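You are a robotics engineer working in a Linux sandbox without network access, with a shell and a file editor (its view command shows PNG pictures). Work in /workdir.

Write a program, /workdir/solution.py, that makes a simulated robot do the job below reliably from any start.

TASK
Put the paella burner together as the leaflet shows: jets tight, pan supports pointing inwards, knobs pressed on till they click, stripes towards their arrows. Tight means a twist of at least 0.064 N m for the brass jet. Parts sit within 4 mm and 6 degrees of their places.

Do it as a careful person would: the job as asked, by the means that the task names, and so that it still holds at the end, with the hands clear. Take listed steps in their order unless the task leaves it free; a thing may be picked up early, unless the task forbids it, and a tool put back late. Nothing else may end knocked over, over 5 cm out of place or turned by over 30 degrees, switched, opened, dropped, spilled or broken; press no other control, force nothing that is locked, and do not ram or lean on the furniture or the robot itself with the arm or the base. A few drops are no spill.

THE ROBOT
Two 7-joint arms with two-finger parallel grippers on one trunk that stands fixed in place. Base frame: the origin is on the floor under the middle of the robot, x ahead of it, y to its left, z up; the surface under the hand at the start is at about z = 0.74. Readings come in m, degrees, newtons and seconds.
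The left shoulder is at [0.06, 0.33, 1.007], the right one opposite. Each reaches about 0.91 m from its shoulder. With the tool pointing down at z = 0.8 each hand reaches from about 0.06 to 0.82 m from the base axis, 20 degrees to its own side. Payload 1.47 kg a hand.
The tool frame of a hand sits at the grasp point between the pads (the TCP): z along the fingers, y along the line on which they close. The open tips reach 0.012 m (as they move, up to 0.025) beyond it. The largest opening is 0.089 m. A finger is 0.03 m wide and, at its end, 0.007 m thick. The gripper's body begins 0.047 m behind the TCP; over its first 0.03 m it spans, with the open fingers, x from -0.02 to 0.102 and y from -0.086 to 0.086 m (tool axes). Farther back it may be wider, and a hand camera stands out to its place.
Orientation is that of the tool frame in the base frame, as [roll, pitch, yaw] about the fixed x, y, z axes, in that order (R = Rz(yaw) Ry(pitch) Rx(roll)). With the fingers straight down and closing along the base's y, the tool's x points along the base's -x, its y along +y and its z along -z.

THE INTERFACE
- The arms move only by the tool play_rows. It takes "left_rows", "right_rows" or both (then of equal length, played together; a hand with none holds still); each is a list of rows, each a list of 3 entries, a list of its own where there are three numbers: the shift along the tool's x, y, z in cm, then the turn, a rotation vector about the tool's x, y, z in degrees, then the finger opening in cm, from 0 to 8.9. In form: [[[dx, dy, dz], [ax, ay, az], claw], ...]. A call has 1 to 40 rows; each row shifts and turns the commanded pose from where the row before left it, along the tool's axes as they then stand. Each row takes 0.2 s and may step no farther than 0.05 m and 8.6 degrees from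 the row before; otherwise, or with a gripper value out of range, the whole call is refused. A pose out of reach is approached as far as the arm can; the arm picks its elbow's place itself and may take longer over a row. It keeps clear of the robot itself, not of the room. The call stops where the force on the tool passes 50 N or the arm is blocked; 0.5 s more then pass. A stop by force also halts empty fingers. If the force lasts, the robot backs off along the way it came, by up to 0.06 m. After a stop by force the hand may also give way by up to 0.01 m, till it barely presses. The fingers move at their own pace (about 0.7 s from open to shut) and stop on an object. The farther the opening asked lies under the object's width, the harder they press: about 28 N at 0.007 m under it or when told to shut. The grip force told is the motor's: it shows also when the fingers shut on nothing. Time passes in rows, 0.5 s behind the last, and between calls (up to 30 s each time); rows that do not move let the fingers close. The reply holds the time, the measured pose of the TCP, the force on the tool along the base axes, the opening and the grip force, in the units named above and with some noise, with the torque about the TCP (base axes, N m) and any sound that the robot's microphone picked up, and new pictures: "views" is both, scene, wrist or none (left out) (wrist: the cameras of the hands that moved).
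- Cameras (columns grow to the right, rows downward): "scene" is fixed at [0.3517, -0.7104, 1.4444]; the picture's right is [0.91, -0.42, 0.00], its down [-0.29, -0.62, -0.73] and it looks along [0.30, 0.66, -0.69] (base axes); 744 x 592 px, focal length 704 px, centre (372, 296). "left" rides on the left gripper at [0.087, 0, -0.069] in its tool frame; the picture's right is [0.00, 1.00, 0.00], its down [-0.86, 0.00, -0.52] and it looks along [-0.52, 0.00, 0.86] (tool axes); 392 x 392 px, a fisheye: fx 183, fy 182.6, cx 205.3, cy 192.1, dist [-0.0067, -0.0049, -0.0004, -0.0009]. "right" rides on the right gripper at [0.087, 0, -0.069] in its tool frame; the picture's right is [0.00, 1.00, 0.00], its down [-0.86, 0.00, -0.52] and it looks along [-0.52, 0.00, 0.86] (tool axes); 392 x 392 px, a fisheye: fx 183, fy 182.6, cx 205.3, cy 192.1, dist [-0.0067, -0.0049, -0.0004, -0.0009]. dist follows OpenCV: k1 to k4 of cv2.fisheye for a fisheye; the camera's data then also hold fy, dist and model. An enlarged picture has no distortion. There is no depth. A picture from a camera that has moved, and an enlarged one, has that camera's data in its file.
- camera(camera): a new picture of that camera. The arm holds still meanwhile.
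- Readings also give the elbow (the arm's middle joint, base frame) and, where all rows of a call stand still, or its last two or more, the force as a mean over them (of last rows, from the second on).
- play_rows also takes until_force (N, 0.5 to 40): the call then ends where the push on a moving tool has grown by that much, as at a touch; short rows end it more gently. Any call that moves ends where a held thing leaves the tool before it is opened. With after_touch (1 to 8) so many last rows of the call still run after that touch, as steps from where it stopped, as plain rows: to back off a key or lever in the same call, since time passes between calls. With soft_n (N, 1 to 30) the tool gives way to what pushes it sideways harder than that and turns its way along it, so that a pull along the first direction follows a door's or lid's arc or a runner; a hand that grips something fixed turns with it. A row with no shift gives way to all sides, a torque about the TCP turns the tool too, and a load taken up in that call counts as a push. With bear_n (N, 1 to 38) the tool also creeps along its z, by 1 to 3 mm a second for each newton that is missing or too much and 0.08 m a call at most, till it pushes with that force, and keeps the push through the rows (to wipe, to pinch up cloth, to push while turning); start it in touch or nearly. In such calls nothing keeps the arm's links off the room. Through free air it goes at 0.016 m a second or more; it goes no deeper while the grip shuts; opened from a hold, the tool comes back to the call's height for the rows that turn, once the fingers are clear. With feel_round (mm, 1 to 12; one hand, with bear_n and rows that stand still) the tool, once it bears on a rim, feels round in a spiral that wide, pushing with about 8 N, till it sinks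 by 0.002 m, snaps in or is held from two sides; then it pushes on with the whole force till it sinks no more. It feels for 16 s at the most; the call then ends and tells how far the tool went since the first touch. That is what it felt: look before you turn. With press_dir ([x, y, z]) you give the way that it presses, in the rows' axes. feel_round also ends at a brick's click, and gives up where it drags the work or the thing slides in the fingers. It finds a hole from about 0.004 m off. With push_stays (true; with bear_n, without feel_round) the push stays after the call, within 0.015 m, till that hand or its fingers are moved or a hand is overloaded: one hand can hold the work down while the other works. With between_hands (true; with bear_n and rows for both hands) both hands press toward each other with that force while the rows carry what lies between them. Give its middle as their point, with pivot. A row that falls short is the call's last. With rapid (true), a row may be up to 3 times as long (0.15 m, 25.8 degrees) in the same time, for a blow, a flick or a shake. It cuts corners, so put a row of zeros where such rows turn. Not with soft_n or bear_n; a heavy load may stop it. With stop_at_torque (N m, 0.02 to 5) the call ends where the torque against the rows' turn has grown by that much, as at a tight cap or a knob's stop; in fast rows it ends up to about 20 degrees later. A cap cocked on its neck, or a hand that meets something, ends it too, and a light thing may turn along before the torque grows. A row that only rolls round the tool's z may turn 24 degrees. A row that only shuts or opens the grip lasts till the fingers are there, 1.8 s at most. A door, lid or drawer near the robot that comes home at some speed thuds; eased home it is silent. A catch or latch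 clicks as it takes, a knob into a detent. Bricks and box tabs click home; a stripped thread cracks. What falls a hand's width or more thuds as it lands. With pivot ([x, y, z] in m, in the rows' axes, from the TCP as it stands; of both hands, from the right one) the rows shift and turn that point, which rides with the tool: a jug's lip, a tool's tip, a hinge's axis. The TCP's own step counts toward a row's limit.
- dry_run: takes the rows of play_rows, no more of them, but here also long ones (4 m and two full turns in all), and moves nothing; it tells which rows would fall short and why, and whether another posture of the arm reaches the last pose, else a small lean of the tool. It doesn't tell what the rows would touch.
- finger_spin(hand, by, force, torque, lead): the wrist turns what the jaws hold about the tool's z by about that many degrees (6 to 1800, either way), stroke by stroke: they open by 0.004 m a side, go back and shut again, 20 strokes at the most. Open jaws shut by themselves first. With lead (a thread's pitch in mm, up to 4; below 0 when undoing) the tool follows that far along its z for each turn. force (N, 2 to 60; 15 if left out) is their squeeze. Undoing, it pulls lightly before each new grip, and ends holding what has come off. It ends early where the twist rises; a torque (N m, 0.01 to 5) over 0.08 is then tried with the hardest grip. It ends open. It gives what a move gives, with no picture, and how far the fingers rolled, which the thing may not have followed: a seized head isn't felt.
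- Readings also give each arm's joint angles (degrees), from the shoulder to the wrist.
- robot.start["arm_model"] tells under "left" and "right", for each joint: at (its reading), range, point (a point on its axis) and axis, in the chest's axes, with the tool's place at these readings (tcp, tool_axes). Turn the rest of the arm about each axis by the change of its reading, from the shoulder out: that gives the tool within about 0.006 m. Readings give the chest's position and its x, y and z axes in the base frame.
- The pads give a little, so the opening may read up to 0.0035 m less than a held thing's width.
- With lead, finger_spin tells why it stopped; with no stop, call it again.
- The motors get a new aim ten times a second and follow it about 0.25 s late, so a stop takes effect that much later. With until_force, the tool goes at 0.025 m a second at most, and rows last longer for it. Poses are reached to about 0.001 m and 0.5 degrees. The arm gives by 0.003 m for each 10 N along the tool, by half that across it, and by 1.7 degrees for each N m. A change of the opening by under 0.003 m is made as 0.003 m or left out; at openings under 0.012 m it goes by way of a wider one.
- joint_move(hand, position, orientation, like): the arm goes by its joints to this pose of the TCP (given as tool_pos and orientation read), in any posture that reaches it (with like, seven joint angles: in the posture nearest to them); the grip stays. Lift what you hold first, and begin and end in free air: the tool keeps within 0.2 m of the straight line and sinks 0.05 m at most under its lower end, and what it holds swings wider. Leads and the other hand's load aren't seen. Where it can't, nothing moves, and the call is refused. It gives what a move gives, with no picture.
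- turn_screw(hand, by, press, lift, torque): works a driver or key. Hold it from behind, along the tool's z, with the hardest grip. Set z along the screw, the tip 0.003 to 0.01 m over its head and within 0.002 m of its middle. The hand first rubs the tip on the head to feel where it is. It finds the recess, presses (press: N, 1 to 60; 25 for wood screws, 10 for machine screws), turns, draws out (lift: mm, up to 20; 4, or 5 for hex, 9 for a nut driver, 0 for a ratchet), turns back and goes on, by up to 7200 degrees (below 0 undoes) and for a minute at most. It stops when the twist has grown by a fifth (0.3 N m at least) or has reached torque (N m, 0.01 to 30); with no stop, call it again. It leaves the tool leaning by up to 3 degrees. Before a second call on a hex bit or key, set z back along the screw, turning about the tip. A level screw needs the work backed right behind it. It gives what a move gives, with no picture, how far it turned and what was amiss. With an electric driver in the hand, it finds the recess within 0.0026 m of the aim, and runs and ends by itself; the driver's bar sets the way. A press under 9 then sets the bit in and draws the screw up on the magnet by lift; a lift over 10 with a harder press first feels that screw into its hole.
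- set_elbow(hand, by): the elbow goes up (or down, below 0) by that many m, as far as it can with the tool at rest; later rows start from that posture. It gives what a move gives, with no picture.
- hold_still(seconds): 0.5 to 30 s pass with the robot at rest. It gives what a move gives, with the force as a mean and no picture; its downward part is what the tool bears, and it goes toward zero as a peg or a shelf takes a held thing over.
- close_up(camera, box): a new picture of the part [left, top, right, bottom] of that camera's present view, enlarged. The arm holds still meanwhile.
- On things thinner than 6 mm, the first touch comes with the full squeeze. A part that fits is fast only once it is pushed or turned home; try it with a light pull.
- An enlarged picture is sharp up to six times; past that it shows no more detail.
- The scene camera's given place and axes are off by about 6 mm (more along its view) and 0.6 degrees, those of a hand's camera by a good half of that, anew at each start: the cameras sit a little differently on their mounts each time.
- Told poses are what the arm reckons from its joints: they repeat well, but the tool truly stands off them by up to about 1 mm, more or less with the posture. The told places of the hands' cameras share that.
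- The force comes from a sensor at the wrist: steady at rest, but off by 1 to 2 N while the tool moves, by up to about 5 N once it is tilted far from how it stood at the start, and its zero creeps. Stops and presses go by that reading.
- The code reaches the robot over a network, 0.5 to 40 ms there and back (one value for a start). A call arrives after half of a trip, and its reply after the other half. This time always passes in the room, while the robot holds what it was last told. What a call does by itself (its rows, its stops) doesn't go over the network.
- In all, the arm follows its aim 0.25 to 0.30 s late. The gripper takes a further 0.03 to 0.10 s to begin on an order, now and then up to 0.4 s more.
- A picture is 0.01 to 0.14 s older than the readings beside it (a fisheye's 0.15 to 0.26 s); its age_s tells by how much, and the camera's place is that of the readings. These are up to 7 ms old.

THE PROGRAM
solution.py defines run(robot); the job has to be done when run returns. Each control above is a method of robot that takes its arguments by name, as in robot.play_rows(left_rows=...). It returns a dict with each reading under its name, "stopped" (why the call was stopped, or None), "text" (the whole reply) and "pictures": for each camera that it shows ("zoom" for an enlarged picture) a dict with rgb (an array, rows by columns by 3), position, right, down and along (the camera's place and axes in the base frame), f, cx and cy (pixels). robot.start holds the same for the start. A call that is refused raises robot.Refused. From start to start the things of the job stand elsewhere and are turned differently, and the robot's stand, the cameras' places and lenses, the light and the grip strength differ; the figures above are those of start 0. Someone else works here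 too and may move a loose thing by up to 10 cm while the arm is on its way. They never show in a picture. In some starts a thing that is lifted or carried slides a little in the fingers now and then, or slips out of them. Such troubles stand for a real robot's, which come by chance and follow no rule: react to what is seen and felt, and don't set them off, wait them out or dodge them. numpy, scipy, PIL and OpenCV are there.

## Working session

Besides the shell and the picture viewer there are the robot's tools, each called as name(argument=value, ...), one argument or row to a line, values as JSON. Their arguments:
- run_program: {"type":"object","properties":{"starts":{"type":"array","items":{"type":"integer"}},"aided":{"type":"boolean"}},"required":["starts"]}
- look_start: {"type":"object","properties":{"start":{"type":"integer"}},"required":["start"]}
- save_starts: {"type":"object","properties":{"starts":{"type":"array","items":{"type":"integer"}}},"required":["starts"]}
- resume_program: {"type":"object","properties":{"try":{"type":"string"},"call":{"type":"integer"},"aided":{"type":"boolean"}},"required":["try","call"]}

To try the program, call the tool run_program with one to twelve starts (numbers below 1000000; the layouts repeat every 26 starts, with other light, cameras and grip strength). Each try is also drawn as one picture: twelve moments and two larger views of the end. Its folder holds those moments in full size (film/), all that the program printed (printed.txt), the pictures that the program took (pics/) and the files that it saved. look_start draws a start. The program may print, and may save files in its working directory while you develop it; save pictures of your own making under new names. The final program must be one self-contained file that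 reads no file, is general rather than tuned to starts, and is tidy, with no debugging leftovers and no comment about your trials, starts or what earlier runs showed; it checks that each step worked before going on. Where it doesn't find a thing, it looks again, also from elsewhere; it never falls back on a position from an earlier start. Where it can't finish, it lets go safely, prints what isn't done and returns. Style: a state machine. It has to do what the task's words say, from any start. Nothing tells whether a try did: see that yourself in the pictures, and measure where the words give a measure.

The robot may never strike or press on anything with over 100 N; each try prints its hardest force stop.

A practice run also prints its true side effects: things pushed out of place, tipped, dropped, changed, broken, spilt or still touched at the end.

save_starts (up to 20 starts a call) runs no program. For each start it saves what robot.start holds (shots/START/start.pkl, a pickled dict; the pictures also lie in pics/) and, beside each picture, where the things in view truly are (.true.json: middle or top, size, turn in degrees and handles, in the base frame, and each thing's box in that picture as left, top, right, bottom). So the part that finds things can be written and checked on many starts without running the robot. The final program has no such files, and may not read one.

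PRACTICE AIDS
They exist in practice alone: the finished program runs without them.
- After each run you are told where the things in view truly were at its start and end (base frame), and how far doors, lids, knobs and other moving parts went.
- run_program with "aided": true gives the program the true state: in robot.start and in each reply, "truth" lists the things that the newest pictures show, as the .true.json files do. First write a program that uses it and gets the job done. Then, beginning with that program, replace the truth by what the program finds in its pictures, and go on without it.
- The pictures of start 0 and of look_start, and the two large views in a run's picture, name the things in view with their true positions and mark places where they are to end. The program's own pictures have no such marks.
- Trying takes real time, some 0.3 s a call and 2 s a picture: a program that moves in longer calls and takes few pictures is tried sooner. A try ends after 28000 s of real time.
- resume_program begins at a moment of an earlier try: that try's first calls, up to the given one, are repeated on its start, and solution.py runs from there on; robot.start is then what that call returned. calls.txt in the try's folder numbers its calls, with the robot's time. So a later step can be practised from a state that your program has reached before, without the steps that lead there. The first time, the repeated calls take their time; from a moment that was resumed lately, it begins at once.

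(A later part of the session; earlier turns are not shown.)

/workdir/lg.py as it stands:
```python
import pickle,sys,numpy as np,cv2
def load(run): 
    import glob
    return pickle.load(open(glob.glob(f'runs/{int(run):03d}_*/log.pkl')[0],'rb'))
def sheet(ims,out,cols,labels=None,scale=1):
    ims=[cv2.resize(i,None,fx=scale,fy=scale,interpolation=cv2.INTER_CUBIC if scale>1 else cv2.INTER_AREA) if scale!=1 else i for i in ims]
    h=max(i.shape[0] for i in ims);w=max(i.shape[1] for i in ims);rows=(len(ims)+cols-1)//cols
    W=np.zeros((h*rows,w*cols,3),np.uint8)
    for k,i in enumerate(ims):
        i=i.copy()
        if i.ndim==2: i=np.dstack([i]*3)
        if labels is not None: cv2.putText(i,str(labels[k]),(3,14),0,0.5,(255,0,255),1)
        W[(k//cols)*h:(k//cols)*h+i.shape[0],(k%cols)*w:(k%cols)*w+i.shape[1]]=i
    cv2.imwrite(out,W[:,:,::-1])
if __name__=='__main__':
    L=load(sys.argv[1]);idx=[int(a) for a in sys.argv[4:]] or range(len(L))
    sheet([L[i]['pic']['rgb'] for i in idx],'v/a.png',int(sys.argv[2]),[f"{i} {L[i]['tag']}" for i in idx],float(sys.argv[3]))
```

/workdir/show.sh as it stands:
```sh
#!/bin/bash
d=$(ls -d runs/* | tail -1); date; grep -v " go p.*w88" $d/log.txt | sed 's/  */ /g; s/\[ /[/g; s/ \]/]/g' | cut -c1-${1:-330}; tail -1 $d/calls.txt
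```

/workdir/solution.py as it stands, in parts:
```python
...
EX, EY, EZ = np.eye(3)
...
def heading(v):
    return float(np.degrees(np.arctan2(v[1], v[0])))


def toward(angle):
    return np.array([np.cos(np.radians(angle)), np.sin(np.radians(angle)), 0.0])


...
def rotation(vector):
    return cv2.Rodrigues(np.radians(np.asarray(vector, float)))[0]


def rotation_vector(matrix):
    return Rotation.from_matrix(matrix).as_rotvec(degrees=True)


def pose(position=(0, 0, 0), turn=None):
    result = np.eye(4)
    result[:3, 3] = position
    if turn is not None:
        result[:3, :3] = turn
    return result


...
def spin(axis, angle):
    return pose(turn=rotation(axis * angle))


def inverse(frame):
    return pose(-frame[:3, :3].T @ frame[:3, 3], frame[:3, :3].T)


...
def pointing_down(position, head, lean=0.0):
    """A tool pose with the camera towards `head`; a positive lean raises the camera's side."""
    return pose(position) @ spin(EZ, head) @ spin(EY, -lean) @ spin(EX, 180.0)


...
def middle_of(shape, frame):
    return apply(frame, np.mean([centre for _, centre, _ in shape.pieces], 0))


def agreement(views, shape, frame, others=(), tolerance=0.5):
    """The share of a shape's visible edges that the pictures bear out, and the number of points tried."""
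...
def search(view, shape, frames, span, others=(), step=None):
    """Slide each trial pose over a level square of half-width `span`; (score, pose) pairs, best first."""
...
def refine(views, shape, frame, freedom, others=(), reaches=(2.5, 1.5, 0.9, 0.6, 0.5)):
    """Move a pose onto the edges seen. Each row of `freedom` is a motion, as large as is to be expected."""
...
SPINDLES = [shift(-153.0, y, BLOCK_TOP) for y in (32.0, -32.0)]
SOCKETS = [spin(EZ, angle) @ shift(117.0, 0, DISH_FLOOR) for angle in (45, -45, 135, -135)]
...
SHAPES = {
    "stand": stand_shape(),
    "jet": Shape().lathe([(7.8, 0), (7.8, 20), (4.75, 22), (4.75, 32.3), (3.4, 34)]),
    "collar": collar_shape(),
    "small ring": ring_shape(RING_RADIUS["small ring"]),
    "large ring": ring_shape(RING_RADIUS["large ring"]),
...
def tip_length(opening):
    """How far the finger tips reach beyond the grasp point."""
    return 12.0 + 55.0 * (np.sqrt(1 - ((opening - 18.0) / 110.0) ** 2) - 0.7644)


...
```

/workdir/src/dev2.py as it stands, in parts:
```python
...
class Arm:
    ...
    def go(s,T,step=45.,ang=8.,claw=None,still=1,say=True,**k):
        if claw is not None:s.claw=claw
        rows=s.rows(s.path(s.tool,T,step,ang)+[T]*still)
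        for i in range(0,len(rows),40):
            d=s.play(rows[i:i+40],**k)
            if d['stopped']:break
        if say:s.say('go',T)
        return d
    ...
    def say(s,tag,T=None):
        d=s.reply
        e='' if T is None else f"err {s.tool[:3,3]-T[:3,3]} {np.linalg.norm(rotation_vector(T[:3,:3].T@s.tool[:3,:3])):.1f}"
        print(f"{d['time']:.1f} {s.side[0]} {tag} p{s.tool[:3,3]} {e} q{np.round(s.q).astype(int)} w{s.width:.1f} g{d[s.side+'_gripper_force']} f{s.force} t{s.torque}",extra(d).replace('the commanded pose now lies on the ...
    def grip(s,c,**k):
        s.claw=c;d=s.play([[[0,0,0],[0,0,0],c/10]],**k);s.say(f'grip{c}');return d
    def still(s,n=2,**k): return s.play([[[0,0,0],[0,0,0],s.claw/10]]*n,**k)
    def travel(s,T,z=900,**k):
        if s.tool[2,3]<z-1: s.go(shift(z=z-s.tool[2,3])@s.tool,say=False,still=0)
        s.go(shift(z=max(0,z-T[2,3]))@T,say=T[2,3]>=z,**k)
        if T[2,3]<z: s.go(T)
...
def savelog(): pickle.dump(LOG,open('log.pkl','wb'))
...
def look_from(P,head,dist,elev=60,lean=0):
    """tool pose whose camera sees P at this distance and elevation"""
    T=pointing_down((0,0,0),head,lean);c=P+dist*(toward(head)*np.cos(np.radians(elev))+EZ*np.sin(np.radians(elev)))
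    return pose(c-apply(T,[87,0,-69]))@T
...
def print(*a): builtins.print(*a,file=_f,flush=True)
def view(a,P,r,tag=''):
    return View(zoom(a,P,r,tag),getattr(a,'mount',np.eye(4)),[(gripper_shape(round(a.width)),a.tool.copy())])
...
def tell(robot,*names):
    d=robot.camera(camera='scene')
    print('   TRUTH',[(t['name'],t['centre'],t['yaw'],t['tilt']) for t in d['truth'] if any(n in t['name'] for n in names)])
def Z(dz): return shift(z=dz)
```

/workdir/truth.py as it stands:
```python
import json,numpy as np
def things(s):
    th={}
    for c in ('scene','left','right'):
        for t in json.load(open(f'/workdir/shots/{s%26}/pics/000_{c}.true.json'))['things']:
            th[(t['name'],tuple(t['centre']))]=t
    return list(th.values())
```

View /workdir/start0/pics/000_scene.png

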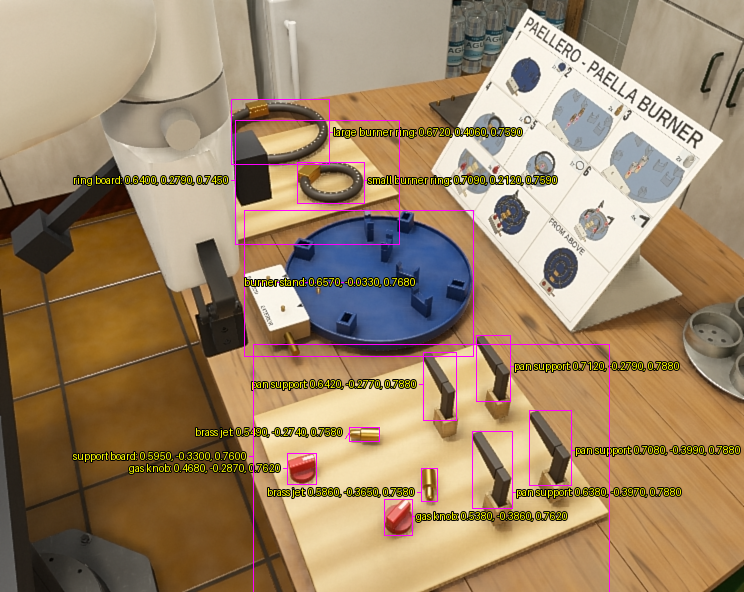

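```bash
cd /workdir && python3 -c "
from truth import *
for s in (0,25,4,22):
    print(s)
    for t in things(s): print('  ',t['name'],t['centre'],t.get('size'),t.get('yaw'),t.get('tilt'))
"; cat runs/011_start25/log.txt | cut -c1-400 | tail -12; ls runs/011_start25; tail -5 runs/011_start25/calls.txt
```

```text
0
   burner stand [0.657, -0.033, 0.768] [0.27, 0.316, 0.057] -91.0 0
   air collar [0.52, 0.439, 0.751] [0.024, 0.024, 0.024] 171.0 90
   large burner ring [0.672, 0.406, 0.759] [0.208, 0.208, 0.025] -178.0 0
   air collar [0.559, 0.34, 0.762] [0.024, 0.024, 0.024] -164.0 0
   small burner ring [0.709, 0.212, 0.759] [0.116, 0.116, 0.025] -144.0 0
   pan support [0.712, -0.279, 0.788] [0.064, 0.01, 0.076] -92.0 1
   pan support [0.642, -0.277, 0.788] [0.064, 0.01, 0.076] -92.0 1
   pan support [0.708, -0.399, 0.788] [0.064, 0.01, 0.076] -92.0 1
   pan support [0.638, -0.397, 0.788] [0.064, 0.01, 0.076] -92.0 1
   brass jet [0.586, -0.365, 0.758] [0.016, 0.016, 0.034] -113.0 90
   gas knob [0.468, -0.287, 0.762] [0.03, 0.03, 0.024] -95.0 0
   brass jet [0.549, -0.274, 0.758] [0.016, 0.016, 0.034] 152.0 90
   gas knob [0.538, -0.386, 0.762] [0.03, 0.03, 0.024] -66.0 0
   ring board [0.64, 0.279, 0.745] [0.27, 0.32, 0.01] -89.0 0
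   support board [0.595, -0.33, 0.76] [0.27, 0.32, 0.04] -92.0 0
25
   burner stand [0.571, -0.02, 0.768] [0.27, 0.316, 0.057] -93.0 0
   air collar [0.424, 0.263, 0.762] [0.024, 0.024, 0.024] -162.0 0
   large burner ring [0.634, 0.32, 0.759] [0.208, 0.208, 0.025] -39.0 0
   air collar [0.446, 0.307, 0.762] [0.024, 0.024, 0.024] -8.0 0
   small burner ring [0.618, 0.305, 0.759] [0.116, 0.116, 0.025] -92.0 0
   pan support [0.683, -0.283, 0.788] [0.064, 0.01, 0.076] -93.0 1
   pan support [0.613, -0.279, 0.788] [0.064, 0.01, 0.076] -93.0 1
   pan support [0.676, -0.403, 0.788] [0.064, 0.01, 0.076] -93.0 1
   pan support [0.607, -0.399, 0.788] [0.064, 0.01, 0.076] -93.0 1
   brass jet [0.555, -0.276, 0.758] [0.016, 0.016, 0.034] -150.0 90
   gas knob [0.504, -0.26, 0.762] [0.03, 0.03, 0.024] -66.0 0
   brass jet [0.573, -0.331, 0.758] [0.016, 0.016, 0.034] 151.0 90
   gas knob [0.552, -0.387, 0.762] [0.03, 0.03, 0.024] -56.0 0
   ring board [0.575, 0.306, 0.745] [0.27, 0.32, 0.01] -92.0 0
   support board [0.565, -0.331, 0.76] [0.27, 0.32, 0.04] -93.0 0
4
   burner stand [0.649, -0.018, 0.768] [0.27, 0.316, 0.057] -93.0 0
   air collar [0.517, 0.314, 0.762] [0.024, 0.024, 0.024] -129.0 0
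   large burner ring [0.676, 0.327, 0.759] [0.208, 0.208, 0.025] -103.0 0
   air collar [0.462, 0.341, 0.762] [0.024, 0.024, 0.024] 13.0 0
   small burner ring [0.69, 0.32, 0.759] [0.116, 0.116, 0.025] -98.0 0
   pan support [0.74, -0.288, 0.788] [0.064, 0.01, 0.076] -97.0 1
   pan support [0.67, -0.28, 0.788] [0.064, 0.01, 0.076] -97.0 1
   pan support [0.726, -0.407, 0.788] [0.064, 0.01, 0.076] -97.0 1
   pan support [0.656, -0.399, 0.788] [0.064, 0.01, 0.076] -97.0 1
   brass jet [0.588, -0.255, 0.767] [0.016, 0.016, 0.034] -97.0 0
   gas knob [0.532, -0.307, 0.762] [0.03, 0.03, 0.024] -67.0 0
   brass jet [0.625, -0.329, 0.758] [0.016, 0.016, 0.034] 14.0 90
   gas knob [0.606, -0.385, 0.762] [0.03, 0.03, 0.024] -21.0 0
   ring board [0.619, 0.307, 0.745] [0.27, 0.32, 0.01] -91.0 0
   support board [0.619, -0.329, 0.76] [0.27, 0.32, 0.04] -97.0 0
22
   burner stand [0.637, -0.025, 0.768] [0.27, 0.316, 0.057] -93.0 0
   air collar [0.46, 0.324, 0.762] [0.024, 0.024, 0.024] 135.0 0
   large burner ring [0.631, 0.31, 0.759] [0.208, 0.208, 0.025] 44.0 0
   air collar [0.456, 0.421, 0.762] [0.024, 0.024, 0.024] -115.0 0
   small burner ring [0.65, 0.291, 0.759] [0.116, 0.116, 0.025] -91.0 0
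   pan support [0.74, -0.268, 0.788] [0.064, 0.01, 0.076] -90.0 1
   pan support [0.67, -0.268, 0.788] [0.064, 0.01, 0.076] -90.0 1
   pan support [0.74, -0.388, 0.788] [0.064, 0.01, 0.076] -90.0 1
   pan support [0.67, -0.388, 0.788] [0.064, 0.01, 0.076] -90.0 1
   brass jet [0.635, -0.28, 0.758] [0.016, 0.016, 0.034] 99.0 90
   gas knob [0.588, -0.329, 0.762] [0.03, 0.03, 0.024] -144.0 0
   brass jet [0.713, -0.381, 0.758] [0.016, 0.016, 0.034] 10.0 90
   gas knob [0.484, -0.365, 0.762] [0.03, 0.03, 0.024] 35.0 0
   support board [0.625, -0.323, 0.76] [0.27, 0.32, 0.04] -90.0 0
   ring board [0.608, 0.292, 0.745] [0.27, 0.32, 0.01] -91.0 0
hop [10, 10, 10, 2, 2, 2] [ 0.32  0.05  0.23 -0.3  -0.2   0.2 ] -> [ 0.18 -0.05 -0.13 -0.2  -0.1  -0.  ]
172.3 r go p[546.8 -18.5 802.9] err [-0.32  0.15 -0.13] 0.2 q[ 70  42 -44 100  35  54  11] w16.0 g28.2 f[-0.2  0.1 -0.4] t[-0.02 -0.03  0.  ] 
180.0 r feel p[546.7 -19.  793.8]  q[ 69  42 -43 101  35  51  11] w16.0 g28.1 f[0.3 0.1 0.2] t[ 0.   -0.05  0.  ] the right tool went since the first touch: [-0.0002, -0.0002, -0.0001] | stopped in row 5 (right hand): it sank and bears again, or is held from two sides; the commanded pose is now the measured one
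   TRUTH [('brass jet', [0.549, -0.019, 0.78], 143.0, 0), ('brass jet', [0.579, -0.327, 0.758], -119.0, 90)]
181.6 r turn p[548.5 -17.8 793.6]  q[ 77  49 -55  99  48  57 100] w16.0 g27.5 f[2.4 2.  2.5] t[0.   0.06 0.02] 
   TRUTH [('brass jet', [0.549, -0.019, 0.78], 47.0, 0), ('brass jet', [0.579, -0.327, 0.758], -119.0, 90)]
182.4 r turn p[547.7 -17.8 793.5]  q[ 74  46 -51 100  44  55  78] w16.0 g27.5 f[-0.1  1.4  5.3] t[-0.03  0.   -0.01] 
   TRUTH [('brass jet', [0.549, -0.019, 0.78], 71.0, 0), ('brass jet', [0.579, -0.327, 0.758], -119.0, 90)]
243.1 r spin p[547.8 -19.  791.1]  q[ 67  41 -40 101  32  50 175] w25.0 g0.1 f[-0.4  0.  -0.5] t[-0.01 -0.07  0.  ] fingers rolled: 990.0 | strokes: 7
   TRUTH [('brass jet', [0.549, -0.019, 0.777], 170.0, 0), ('brass jet', [0.579, -0.327, 0.758], -119.0, 90)]
262.7 r spin p[547.9 -18.8 791.1]  q[ 40  33  -8 102   6  44  36] w24.6 g0.1 f[-0.2 -0.1 -0.4] t[ 0.02 -0.04  0.  ] fingers rolled: 10.0 | strokes: 2 | stopped: the twist at the wrist rose to the torque asked for
   TRUTH [('brass jet', [0.549, -0.019, 0.777], 149.0, 0), ('brass jet', [0.579, -0.327, 0.758], -119.0, 90)]
calls.txt
film
film.png
log.pkl
log.txt
pics
printed.txt
solution.py
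118 182.4 s camera
119 243.1 s finger_spin
120 243.1 s camera
121 262.7 s finger_spin
122 262.7 s camera
```

```bash
cd /workdir && cat >> src/dev2.py <<'EOF'
FLAT=np.array([[3,0,0,0,0,0],[0,3,0,0,0,0],[0,0,.3,0,0,0],[0,0,0,0,0,6.]])
def locate(a,name,F,head,r=40,dist=150,yaws=(-6,0,6),span=6,elev=65,free=FLAT):
    P=middle_of(SHAPES[name],F)
    a.travel(look_from(P,head,dist,elev),z=max(880,a.tool[2,3]),still=2,say=False);v=view(a,P,r,name)
    G=search(v,SHAPES[name],[F@spin(EZ,d) for d in yaws],span)[0][1]
    G=refine([v],SHAPES[name],G,free);print('locate',name,G[:3,3],heading(G[:3,0]),agreement([v],SHAPES[name],G));return G
def rest(a,n=2): return a.still(n)
EOF
cat > /tmp/e.py <<'EOF'
def run(robot):
    R=Arm(robot,'right');R.claw=40;L=Arm(robot,'left')
    S=pose([592.07,-20.83,740.03])@spin(EZ,-2.777);R.mount=pose([-0.39,-1.02,5.4],rotation([-0.23,0.02,-0.17]))
    try:
        R.go(Z(100)@R.tool)
        K=locate(R,'knob',pose([503,-260,750])@spin(EZ,24),24)
        G=pointing_down((0,0,11+tip_length(10)),0)
        R.claw=30;R.go(Z(30)@K@G,still=2);R.go(K@G,step=10,still=2);R.grip(0);G=inverse(K)@R.tool
        R.go(Z(140)@K@G,still=2)
        # show underside to the scene camera / left hand
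        R.go(pose([480,-100,930],rotation([60,0,0]))@pointing_down((0,0,0),0),still=2)
        P=(R.tool@inverse(G))[:3,3]
        L.travel(pose(P+[0,110,-10],rotation([-75,0,0]))@pointing_down((0,0,0),0),z=0,still=2)
        view(L,P,30,'under')
        L.go(pointing_down((430,250,990),30))
        T=S@SPINDLES[1]
        R.go(Z(60)@T@G,still=2);R.go(Z(12)@T@G,step=10,still=2);view(R,T[:3,3],40,'above')
        R.go(Z(-1)@T@G,step=1,until_force=3);R.say('touch');print('knob base above block',(inverse(T)@R.tool@inverse(G))[:3,3]);tell(robot,'knob')
        for f in (6,12,20,30):
            R.still(8,bear_n=f);R.say('bear%d'%f);print('knob base above block',(inverse(T)@R.tool@inverse(G))[:3,3]);tell(robot,'knob')
        view(R,T[:3,3],40,'pressed')
        R.grip(30);R.go(Z(60)@R.tool,still=2);view(R,T[:3,3],40,'after');tell(robot,'knob')
    finally: savelog()
EOF
cat src/[a-d]_*.py src/dev2.py /tmp/e.py > solution.py
```

```text
(no output)
```

resume_program(
  try="011_start25",
  call=121,
  aided=true,
)

```text
start 25: the program crashed; ended at 264 s after 1 calls; force stops 0; side effects: none; picture: runs/012_start25/film.png
truly, at the start (base frame, m): burner stand middle [0.571, -0.02, 0.768], turned -93.0 degrees; air collar middle [0.424, 0.263, 0.762], turned -162.0 degrees; large burner ring middle [0.634, 0.32, 0.759], turned -39.0 degrees; air collar middle [0.446, 0.307, 0.762], turned -8.0 degrees; small burner ring middle [0.618, 0.305, 0.759], turned -92.0 degrees; pan support middle [0.683, -0.283, 0.788], turned -93.0 degrees; pan support middle [0.613, -0.279, 0.788], turned -93.0 degrees; pan support middle [0.676, -0.403, 0.788], turned -93.0 degrees; pan support middle [0.607, -0.399, 0.788], turned -93.0 degrees; brass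 jet middle [0.555, -0.276, 0.758], turned -150.0 degrees; gas knob middle [0.504, -0.26, 0.762], turned -66.0 degrees; brass jet middle [0.573, -0.331, 0.758], turned 151.0 degrees; gas knob middle [0.552, -0.387, 0.762], turned -56.0 degrees; ring board middle [0.575, 0.306, 0.745], turned -92.0 degrees; support board middle [0.565, -0.331, 0.76], turned -93.0 degrees
truly, at the end (base frame, m): burner stand middle [0.571, -0.02, 0.768], turned -93.0 degrees; air collar middle [0.424, 0.263, 0.762], turned -162.0 degrees; large burner ring middle [0.634, 0.32, 0.759], turned -39.0 degrees; air collar middle [0.446, 0.307, 0.762], turned -8.0 degrees; small burner ring middle [0.618, 0.305, 0.759], turned -92.0 degrees; pan support middle [0.691, -0.281, 0.787], turned -94.0 degrees; pan support middle [0.621, -0.276, 0.788], turned -94.0 degrees; pan support middle [0.681, -0.401, 0.787], turned -94.0 degrees; pan support middle [0.612, -0.395, 0.787], turned -94.0 degrees; brass jet middle [0.549, -0.019, 0.777], turned 149.0 degrees; gas knob middle [0.512, -0.254, 0.762], turned -67.0 degrees; brass jet middle [0.579, -0.327, 0.758], turned -119.0 degrees; gas knob middle [0.557, -0.382, 0.762], turned -58.0 degrees; ring board middle [0.575, 0.306, 0.745], turned -92.0 degrees; support board middle [0.572, -0.327, 0.76], turned -94.0 degrees; burner leaflet middle [0.898, -0.006, 0.873], turned -89.0 degrees
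Traceback (most recent call last):
  File "solution.py", line 618, in run
    K=locate(R,'knob',pose([503,-260,750])@spin(EZ,24),24)
  File "solution.py", line 609, in locate
    a.travel(look_from(P,head,dist,elev),z=max(880,a.tool[2,3]),still=2,say=False);v=view(a,P,r,name)
    ~~~~~~~~^^^^^^^^^^^^^^^^^^^^^^^^^^^^^^^^^^^^^^^^^^^^^^^^^^^^^^^^^^^^^^^^^^^^^^
  File "solution.py", line 559, in travel
    s.go(shift(z=max(0,z-T[2,3]))@T,say=T[2,3]>=z,**k)
    ~~~~^^^^^^^^^^^^^^^^^^^^^^^^^^^^^^^^^^^^^^^^^^^^^^
TypeError: <run_path>.Arm.go() got multiple values for keyword argument 'say'
```

```bash
cd /workdir && ./show.sh 420; python3 lg.py $(ls runs | tail -1 | cut -c1-3) 3 1
```

```text
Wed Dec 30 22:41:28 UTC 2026
264.5 r go p[547.6 -19.3 890.9] err [-0.3 -0.2 -0.2] 0.0 q[40 24 -9 98 4 57 37] w39.8 g0.1 f[-0.2 0. -0.4] t[0. -0.04 0.] 
122 264.5 s play_rowsTraceback (most recent call last):
  File "/workdir/lg.py", line 17, in <module>
    sheet([L[i]['pic']['rgb'] for i in idx],'v/a.png',int(sys.argv[2]),[f"{i} {L[i]['tag']}" for i in idx],float(sys.argv[3]))
    ~~~~~^^^^^^^^^^^^^^^^^^^^^^^^^^^^^^^^^^^^^^^^^^^^^^^^^^^^^^^^^^^^^^^^^^^^^^^^^^^^^^^^^^^^^^^^^^^^^^^^^^^^^^^^^^^^^^^^^^^^^
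  File "/workdir/lg.py", line 7, in sheet
    h=max(i.shape[0] for i in ims);w=max(i.shape[1] for i in ims);rows=(len(ims)+cols-1)//cols
ValueError: max() iterable argument is empty
```

View /workdir/v/a.png

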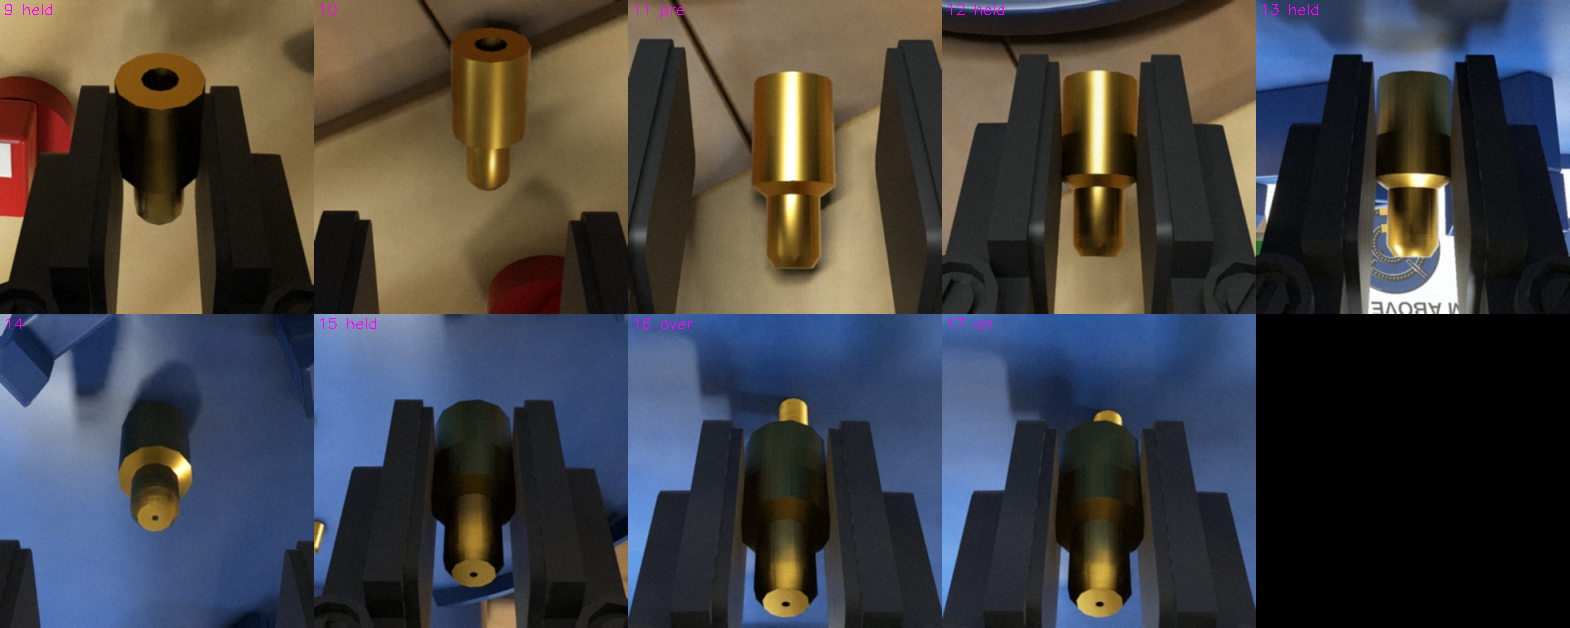

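```bash
cd /workdir && sed -i 's/z=max(880,a.tool\[2,3\]),still=2,say=False)/z=max(880,a.tool[2,3]),still=2)/' src/dev2.py && sed -i 's/pose(\[503,-260,750\])@spin(EZ,24),24/pose([511,-254,750])@spin(EZ,23),23/' /tmp/e.py && cat src/[a-d]_*.py src/dev2.py /tmp/e.py > solution.py
```

```text
(no output)
```

resume_program(
  try="011_start25",
  call=121,
  aided=true,
)

```text
start 25: the program ran to its end; ended at 304 s after 30 calls; force stops 0; side effects: none; picture: runs/013_start25/film.png
truly, at the start (base frame, m): burner stand middle [0.571, -0.02, 0.768], turned -93.0 degrees; air collar middle [0.424, 0.263, 0.762], turned -162.0 degrees; large burner ring middle [0.634, 0.32, 0.759], turned -39.0 degrees; air collar middle [0.446, 0.307, 0.762], turned -8.0 degrees; small burner ring middle [0.618, 0.305, 0.759], turned -92.0 degrees; pan support middle [0.683, -0.283, 0.788], turned -93.0 degrees; pan support middle [0.613, -0.279, 0.788], turned -93.0 degrees; pan support middle [0.676, -0.403, 0.788], turned -93.0 degrees; pan support middle [0.607, -0.399, 0.788], turned -93.0 degrees; brass jet middle [0.555, -0.276, 0.758], turned -150.0 degrees; gas knob middle [0.504, -0.26, 0.762], turned -66.0 degrees; brass jet middle [0.573, -0.331, 0.758], turned 151.0 degrees; gas knob middle [0.552, -0.387, 0.762], turned -56.0 degrees; ring board middle [0.575, 0.306, 0.745], turned -92.0 degrees; support board middle [0.565, -0.331, 0.76], turned -93.0 degrees
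truly, at the end (base frame, m): burner stand middle [0.571, -0.02, 0.768], turned -93.0 degrees; air collar middle [0.424, 0.263, 0.762], turned -162.0 degrees; large burner ring middle [0.634, 0.32, 0.759], turned -39.0 degrees; air collar middle [0.446, 0.307, 0.762], turned -8.0 degrees; small burner ring middle [0.618, 0.305, 0.759], turned -92.0 degrees; pan support middle [0.691, -0.281, 0.787], turned -94.0 degrees; pan support middle [0.621, -0.276, 0.788], turned -94.0 degrees; pan support middle [0.681, -0.401, 0.787], turned -94.0 degrees; pan support middle [0.612, -0.395, 0.787], turned -94.0 degrees; brass jet middle [0.549, -0.019, 0.777], turned 149.0 degrees; gas knob middle [0.439, -0.046, 0.79], turned -93.0 degrees; brass jet middle [0.579, -0.327, 0.758], turned -119.0 degrees; gas knob middle [0.557, -0.382, 0.762], turned -58.0 degrees; ring board middle [0.575, 0.306, 0.745], turned -92.0 degrees; support board middle [0.572, -0.327, 0.76], turned -94.0 degrees
```

```bash
cd /workdir && ./show.sh 420; python3 lg.py $(ls runs | tail -1 | cut -c1-3) 3 1
```

```text
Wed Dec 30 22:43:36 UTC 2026
264.5 r go p[547.6 -19.3 890.9] err [-0.3 -0.2 -0.2] 0.0 q[40 24 -9 98 4 57 37] w39.8 g0.1 f[-0.2 0. -0.4] t[0. -0.04 0.] 
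268.2 r go p[489.5 -263.1 827.2] err [0.23 0.12 -0.25] 0.1 q[24 6 -15 135 2 39 -16] w39.8 g0.1 f[-0.1 -0.2 -0.4] t[0.04 -0.02 0.] 
locate knob [509.58 -253.5 750.01] 22.63410108581149 (0.9496644295302014, 298)
269.5 r go p[509.3 -253.4 815.4] err [-0.28 0.1 -0.42] 0.4 q[23 11 -14 131 5 38 -17] w29.6 g0.0 f[-0.3 0. -0.4] t[0. -0.05 0.] 
271.5 r go p[510. -253.3 786.2] err [0.42 0.2 0.38] 0.1 q[23 16 -13 131 6 34 -17] w29.6 g0.0 f[0. -0.4 -0.1] t[0.05 -0.01 0.01] 
272.5 r grip0 p[510. -253.2 786.2] q[23 16 -13 131 6 34 -17] w10.9 g27.9 f[-0.2 -0.1 -0.1] t[0.02 -0.04 0.] 
274.6 r go p[509.5 -253.3 926.3] err [-0.5 -0.1 0.1] 0.0 q[23 0 -14 124 0 56 -13] w10.9 g27.5 f[-0.1 0. -0.5] t[-0.01 -0.01 0.] 
277.8 r go p[479.9 -100.2 929.3] err [-0.1 -0.2 -0.7] 0.1 q[21 5 -15 133 74 65 -42] w10.9 g27.6 f[-0.3 -0.7 0.] t[0.03 -0.03 -0.04] 
287.6 r go p[438.1 -45.9 874.1] err [-0.11 -0.61 0.88] 0.2 q[38 8 -1 124 0 48 39] w10.9 g27.9 f[-0.3 -0.2 -0.5] t[0.03 -0.05 0.] 
290.0 r go p[437.6 -45.5 824.9] err [-0.61 -0.21 -0.32] 0.2 q[43 13 -6 127 2 41 38] w10.9 g27.8 f[-0.2 -0.3 -0.3] t[0.04 -0.03 0.] 
292.7 r go p[438. -45.3 815.8] err [-0.21 -0.01 3.58] 0.2 q[43 14 -6 127 2 39 38] w10.9 g27.7 f[-0.2 -0.3 -0.1] t[0.02 -0.02 0.] stopped in row 11 (right hand): TOUCH; 
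292.7 r touch p[438. -45.3 815.8] q[43 14 -6 127 2 39 38] w10.9 g27.7 f[-0.2 -0.3 -0.1] t[0.02 -0.02 0.] stopped in row 11 (right hand): TOUCH; 
knob base above block [-0.08 -0.08 2.57]
 TRUTH [('gas knob', [0.44, -0.046, 0.792], -93.0, 0), ('gas knob', [0.557, -0.382, 0.762], -58.0, 0)]
294.9 r bear6 p[438.2 -45.3 815.7] q[43 14 -6 127 2 39 38] w10.9 g28.4 f[-1.8 -1.7 4.1] t[0. 0.04 0.] 
knob base above block [0.12 -0.07 2.47]
 TRUTH [('gas knob', [0.44, -0.046, 0.792], -93.0, 0), ('gas knob', [0.557, -0.382, 0.762], -58.0, 0)]
297.1 r bear12 p[438.2 -45.2 815.5] q[43 14 -6 127 2 39 38] w10.9 g27.6 f[-5.1 -4.3 12.6] t[-0.07 0.14 -0.01] 
knob base above block [0.05 0.03 2.28]
 TRUTH [('gas knob', [0.44, -0.046, 0.791], -93.0, 0), ('gas knob', [0.557, -0.382, 0.762], -58.0, 0)]
299.3 r bear20 p[438.1 -45.6 814.7] q[43 14 -6 127 2 39 38] w10.9 g28.6 f[-9.1 -7. 20.9] t[-0.11 0.12 0.01] heard: snap
knob base above block [-0.09 -0.38 1.48]
 TRUTH [('gas knob', [0.439, -0.046, 0.79], -93.0, 0), ('gas knob', [0.557, -0.382, 0.762], -58.0, 0)]
301.5 r bear30 p[438. -45.6 814.7] q[43 14 -6 127 2 39 38] w10.9 g28.1 f[-13. -10.2 31.1] t[-0.22 0.27 0.03] 
knob base above block [-0.19 -0.38 1.48]
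 TRUTH [('gas knob', [0.439, -0.046, 0.79], -93.0, 0), ('gas knob', [0.557, -0.382, 0.762], -58.0, 0)]
303.0 r grip30 p[437.9 -45.8 814.6] q[43 14 -6 127 2 39 38] w30.0 g0.0 f[-0.2 0. -0.2] t[0.01 -0.03 0.] 
304.4 r go p[437.9 -45.5 860.3] err [0. 0.3 -14.3] 0.1 q[43 9 -6 125 1 46 39] w30.0 g0.1 f[-0.2 -0.1 -0.4] t[0.02 -0.04 0.] 
 TRUTH [('gas knob', [0.439, -0.046, 0.79], -93.0, 0), ('gas knob', [0.557, -0.382, 0.762], -58.0, 0)]
151 304.5 s camera
```

View /workdir/v/a.png

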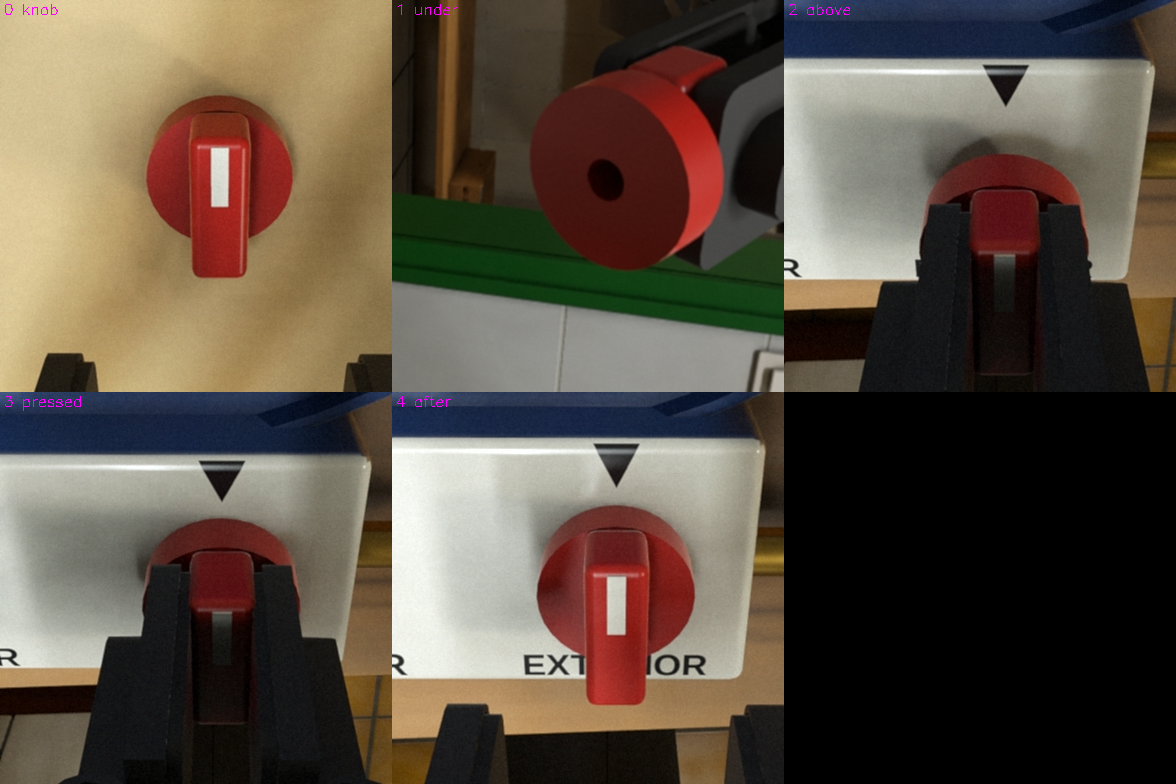

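```bash
cd /workdir; cat > /tmp/e.py <<'EOF'
def run(robot):
    R=Arm(robot,'right');R.claw=40;L=Arm(robot,'left')
    S=pose([592.07,-20.83,740.03])@spin(EZ,-2.777);R.mount=pose([-0.39,-1.02,5.4],rotation([-0.23,0.02,-0.17]))
    try:
        R.go(Z(100)@R.tool)
        K=pose(np.array([620,-276,750])+24*toward(-94))@spin(EZ,-94)
        fr=np.diag([3,3,.5,1,1,3.])
        K=locate(R,'support',K,-40,r=55,dist=190,elev=60,free=fr,yaws=(-3,0,3));print(rotation_vector(K[:3,:3]@spin(EZ,94)[:3,:3]))
        G=pointing_down((-4,0,46+tip_length(10)),0)
        R.claw=34;R.go(Z(45)@K@G,still=2);R.go(K@G,step=10,still=2);R.grip(0);G=inverse(K)@R.tool
        view(R,middle_of(SHAPES['support'],K),45,'held')
        R.go(Z(40)@K@G,step=4,until_force=15);R.say('pull')
        R.go(Z(140)@K@G,still=2)
        v=view(R,middle_of(SHAPES['support'],R.tool@inverse(G)),45,'held')
        R.go(pose([480,-100,960],rotation([50,0,0]))@pointing_down((0,0,0),0),still=2)
        P=(R.tool@inverse(G))[:3,3]
        L.travel(pose(P+[0,110,-10],rotation([-75,0,0]))@pointing_down((0,0,0),0),z=0,still=2)
        view(L,P,30,'under')
        L.go(pointing_down((430,250,990),30))
        T=S@SOCKETS[1]
        R.go(Z(100)@T@G,still=2);R.go(Z(28)@T@G,step=10,still=2);view(R,T[:3,3]+EZ*24,25,'above')
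        R.go(Z(-1)@T@G,step=1,until_force=3);R.say('touch');print('base',(inverse(T)@R.tool@inverse(G))[:3,3]);tell(robot,'pan')
        view(R,T[:3,3]+EZ*24,25,'touch')
        if (inverse(T)@R.tool@inverse(G))[2,3]>3:
            R.still(5,bear_n=6,feel_round=3);R.say('feel');print('base',(inverse(T)@R.tool@inverse(G))[:3,3]);tell(robot,'pan')
        R.still(8,bear_n=12);R.say('bear');print('base',(inverse(T)@R.tool@inverse(G))[:3,3]);tell(robot,'pan')
        view(R,T[:3,3]+EZ*24,25,'pressed')
        R.grip(30);R.go(Z(60)@R.tool,still=2);view(R,T[:3,3]+EZ*40,50,'after');tell(robot,'pan')
    finally: savelog()
EOF
cat src/[a-d]_*.py src/dev2.py /tmp/e.py > solution.py
```

```text
(no output)
```

resume_program(
  try="011_start25",
  call=121,
  aided=true,
)

```text
start 25: the program ran to its end; ended at 309 s after 27 calls; force stops 0; side effects: none; picture: runs/014_start25/film.png
truly, at the start (base frame, m): burner stand middle [0.571, -0.02, 0.768], turned -93.0 degrees; air collar middle [0.424, 0.263, 0.762], turned -162.0 degrees; large burner ring middle [0.634, 0.32, 0.759], turned -39.0 degrees; air collar middle [0.446, 0.307, 0.762], turned -8.0 degrees; small burner ring middle [0.618, 0.305, 0.759], turned -92.0 degrees; pan support middle [0.683, -0.283, 0.788], turned -93.0 degrees; pan support middle [0.613, -0.279, 0.788], turned -93.0 degrees; pan support middle [0.676, -0.403, 0.788], turned -93.0 degrees; pan support middle [0.607, -0.399, 0.788], turned -93.0 degrees; brass jet middle [0.555, -0.276, 0.758], turned -150.0 degrees; gas knob middle [0.504, -0.26, 0.762], turned -66.0 degrees; brass jet middle [0.573, -0.331, 0.758], turned 151.0 degrees; gas knob middle [0.552, -0.387, 0.762], turned -56.0 degrees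; ring board middle [0.575, 0.306, 0.745], turned -92.0 degrees; support board middle [0.565, -0.331, 0.76], turned -93.0 degrees
truly, at the end (base frame, m): burner stand middle [0.571, -0.02, 0.768], turned -93.0 degrees; air collar middle [0.424, 0.263, 0.762], turned -162.0 degrees; large burner ring middle [0.634, 0.32, 0.759], turned -39.0 degrees; air collar middle [0.446, 0.307, 0.762], turned -8.0 degrees; small burner ring middle [0.618, 0.305, 0.759], turned -92.0 degrees; pan support middle [0.689, -0.281, 0.787], turned -94.0 degrees; pan support middle [0.655, -0.09, 0.797], turned -48.0 degrees; pan support middle [0.68, -0.4, 0.787], turned -94.0 degrees; pan support middle [0.611, -0.395, 0.787], turned -94.0 degrees; brass jet middle [0.549, -0.019, 0.777], turned 149.0 degrees; gas knob middle [0.511, -0.254, 0.762], turned -67.0 degrees; brass jet middle [0.578, -0.327, 0.758], turned -119.0 degrees; gas knob middle [0.556, -0.382, 0.762], turned -58.0 degrees; burner leaflet middle [0.898, -0.006, 0.873], turned -89.0 degrees; support board middle [0.571, -0.327, 0.76], turned -94.0 degrees; ring board middle [0.575, 0.306, 0.745], turned -92.0 degrees
```

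```bash
cd /workdir && ./show.sh 420; python3 lg.py $(ls runs | tail -1 | cut -c1-3) 4 1
```

```text
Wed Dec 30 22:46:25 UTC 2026
264.5 r go p[547.9 -19.2 891.2] err [0. -0.1 0.1] 0.0 q[40 24 -9 98 4 57 37] w39.8 g0.1 f[-0.2 -0.2 -0.6] t[0.03 -0.04 0.] 
267.3 r go p[626.1 -288.7 896.8] err [0.54 0.62 -0.67] 0.3 q[22 24 -20 99 9 59 38] w39.8 g0.0 f[-0.4 -0.2 -0.4] t[0.03 -0.06 0.] 
locate support [617.26 -298.11 750.] -94.95882820784622 (0.6386292834890965, 321)
[-0.13 0.27 -0.96]
270.4 r go p[618.2 -294.4 865.7] err [0.25 -0.43 -0.1] 0.1 q[30 26 -31 103 16 55 88] w33.5 g0.0 f[-0.3 0. -0.5] t[0. -0.04 0.] 
272.7 r go p[618.2 -293.8 821.1] err [0.25 0.17 0.3] 0.1 q[29 30 -29 105 19 50 86] w33.5 g0.1 f[-0.3 -0.2 0.] t[0.03 -0.05 0.] 
273.9 r grip0 p[618.7 -293.9 821.2] q[29 30 -29 105 19 49 86] w10.1 g27.7 f[1.5 -0.6 -0.2] t[0.04 -0.11 0.02] 
277.1 r go p[618.2 -293.6 861.3] err [-0.5 0.3 0.1] 0.1 q[30 27 -30 103 16 54 88] w10.1 g27.9 f[-0.2 0. -2.] t[-0.01 -0.03 0.] 
277.1 r pull p[618.2 -293.6 861.3] q[30 27 -30 103 16 54 88] w10.1 g27.9 f[-0.2 0. -2.] t[-0.01 -0.03 0.] 
279.1 r go p[618.4 -293.6 961.2] err [-0.3 0.3 0.] 0.1 q[31 20 -32 95 11 68 91] w10.1 g27.9 f[-0.3 -0.1 -1.6] t[0. -0.05 0.] 
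283.3 r go p[480.2 -100.5 959.6] err [0.2 -0.5 -0.4] 0.3 q[28 -2 -18 131 61 59 -27] w10.1 g27.6 f[-0.4 -0.4 -1.6] t[0.05 -0.05 -0.04] 
293.3 r go p[668.8 -102.9 931.6] err [0.33 1.01 0.36] 0.5 q[37 41 -27 69 18 74 59] w10.1 g27.4 f[-0.2 -0.1 -1.5] t[0. -0.05 0.] 
296.3 r go p[668.1 -104.4 860.1] err [-0.37 -0.49 0.86] 0.5 q[38 44 -26 76 19 64 58] w10.1 g27.7 f[-0.4 -0.2 -1.3] t[0.03 -0.07 0.] 
303.6 r go p[668. -104.4 831.3] err [-0.47 -0.49 1.06] 0.2 q[37 46 -25 77 20 61 57] w10.1 g27.7 f[-0.2 -0.2 0.1] t[0.06 -0.03 0.] stopped in row 33 (right hand): TOUCH; 
303.6 r touch p[668. -104.4 831.3] q[37 46 -25 77 20 61 57] w10.1 g27.7 f[-0.2 -0.2 0.1] t[0.06 -0.03 0.] stopped in row 33 (right hand): TOUCH; 
base [-0.01 -0.73 0.05]
 TRUTH [('pan support', [0.689, -0.281, 0.787], -94.0, 2), ('pan support', [0.656, -0.091, 0.798], -48.0, 1), ('pan support', [0.68, -0.4, 0.787], -94.0, 2), ('pan support', [0.611, -0.395, 0.787], -94.0, 2)]
305.8 r bear p[668.7 -104.1 831.2] q[37 46 -25 76 20 62 57] w10.1 g27.9 f[-4.8 -1.5 11.2] t[-0.04 0.34 -0.01] 
base [0.11 -0.14 -0.05]
 TRUTH [('pan support', [0.689, -0.281, 0.787], -94.0, 2), ('pan support', [0.656, -0.091, 0.798], -48.0, 1), ('pan support', [0.68, -0.4, 0.787], -94.0, 2), ('pan support', [0.611, -0.395, 0.787], -94.0, 2)]
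307.7 r grip30 p[668.5 -104.2 831.1] q[37 46 -25 77 20 62 57] w29.6 g0.0 f[-0.1 0. -0.1] t[0. -0.02 0.01] 
309.1 r go p[668.3 -104.1 883.6] err [-0.2 0.1 -7.5] 0.0 q[37 42 -25 74 18 68 58] w29.6 g0.1 f[-0.2 -0.3 -0.1] t[0.05 -0.02 0.] 
 TRUTH [('pan support', [0.689, -0.281, 0.787], -94.0, 2), ('pan support', [0.655, -0.09, 0.797], -48.0, 3), ('pan support', [0.68, -0.4, 0.787], -94.0, 2), ('pan support', [0.611, -0.395, 0.787], -94.0, 2)]
148 309.1 s camera
```

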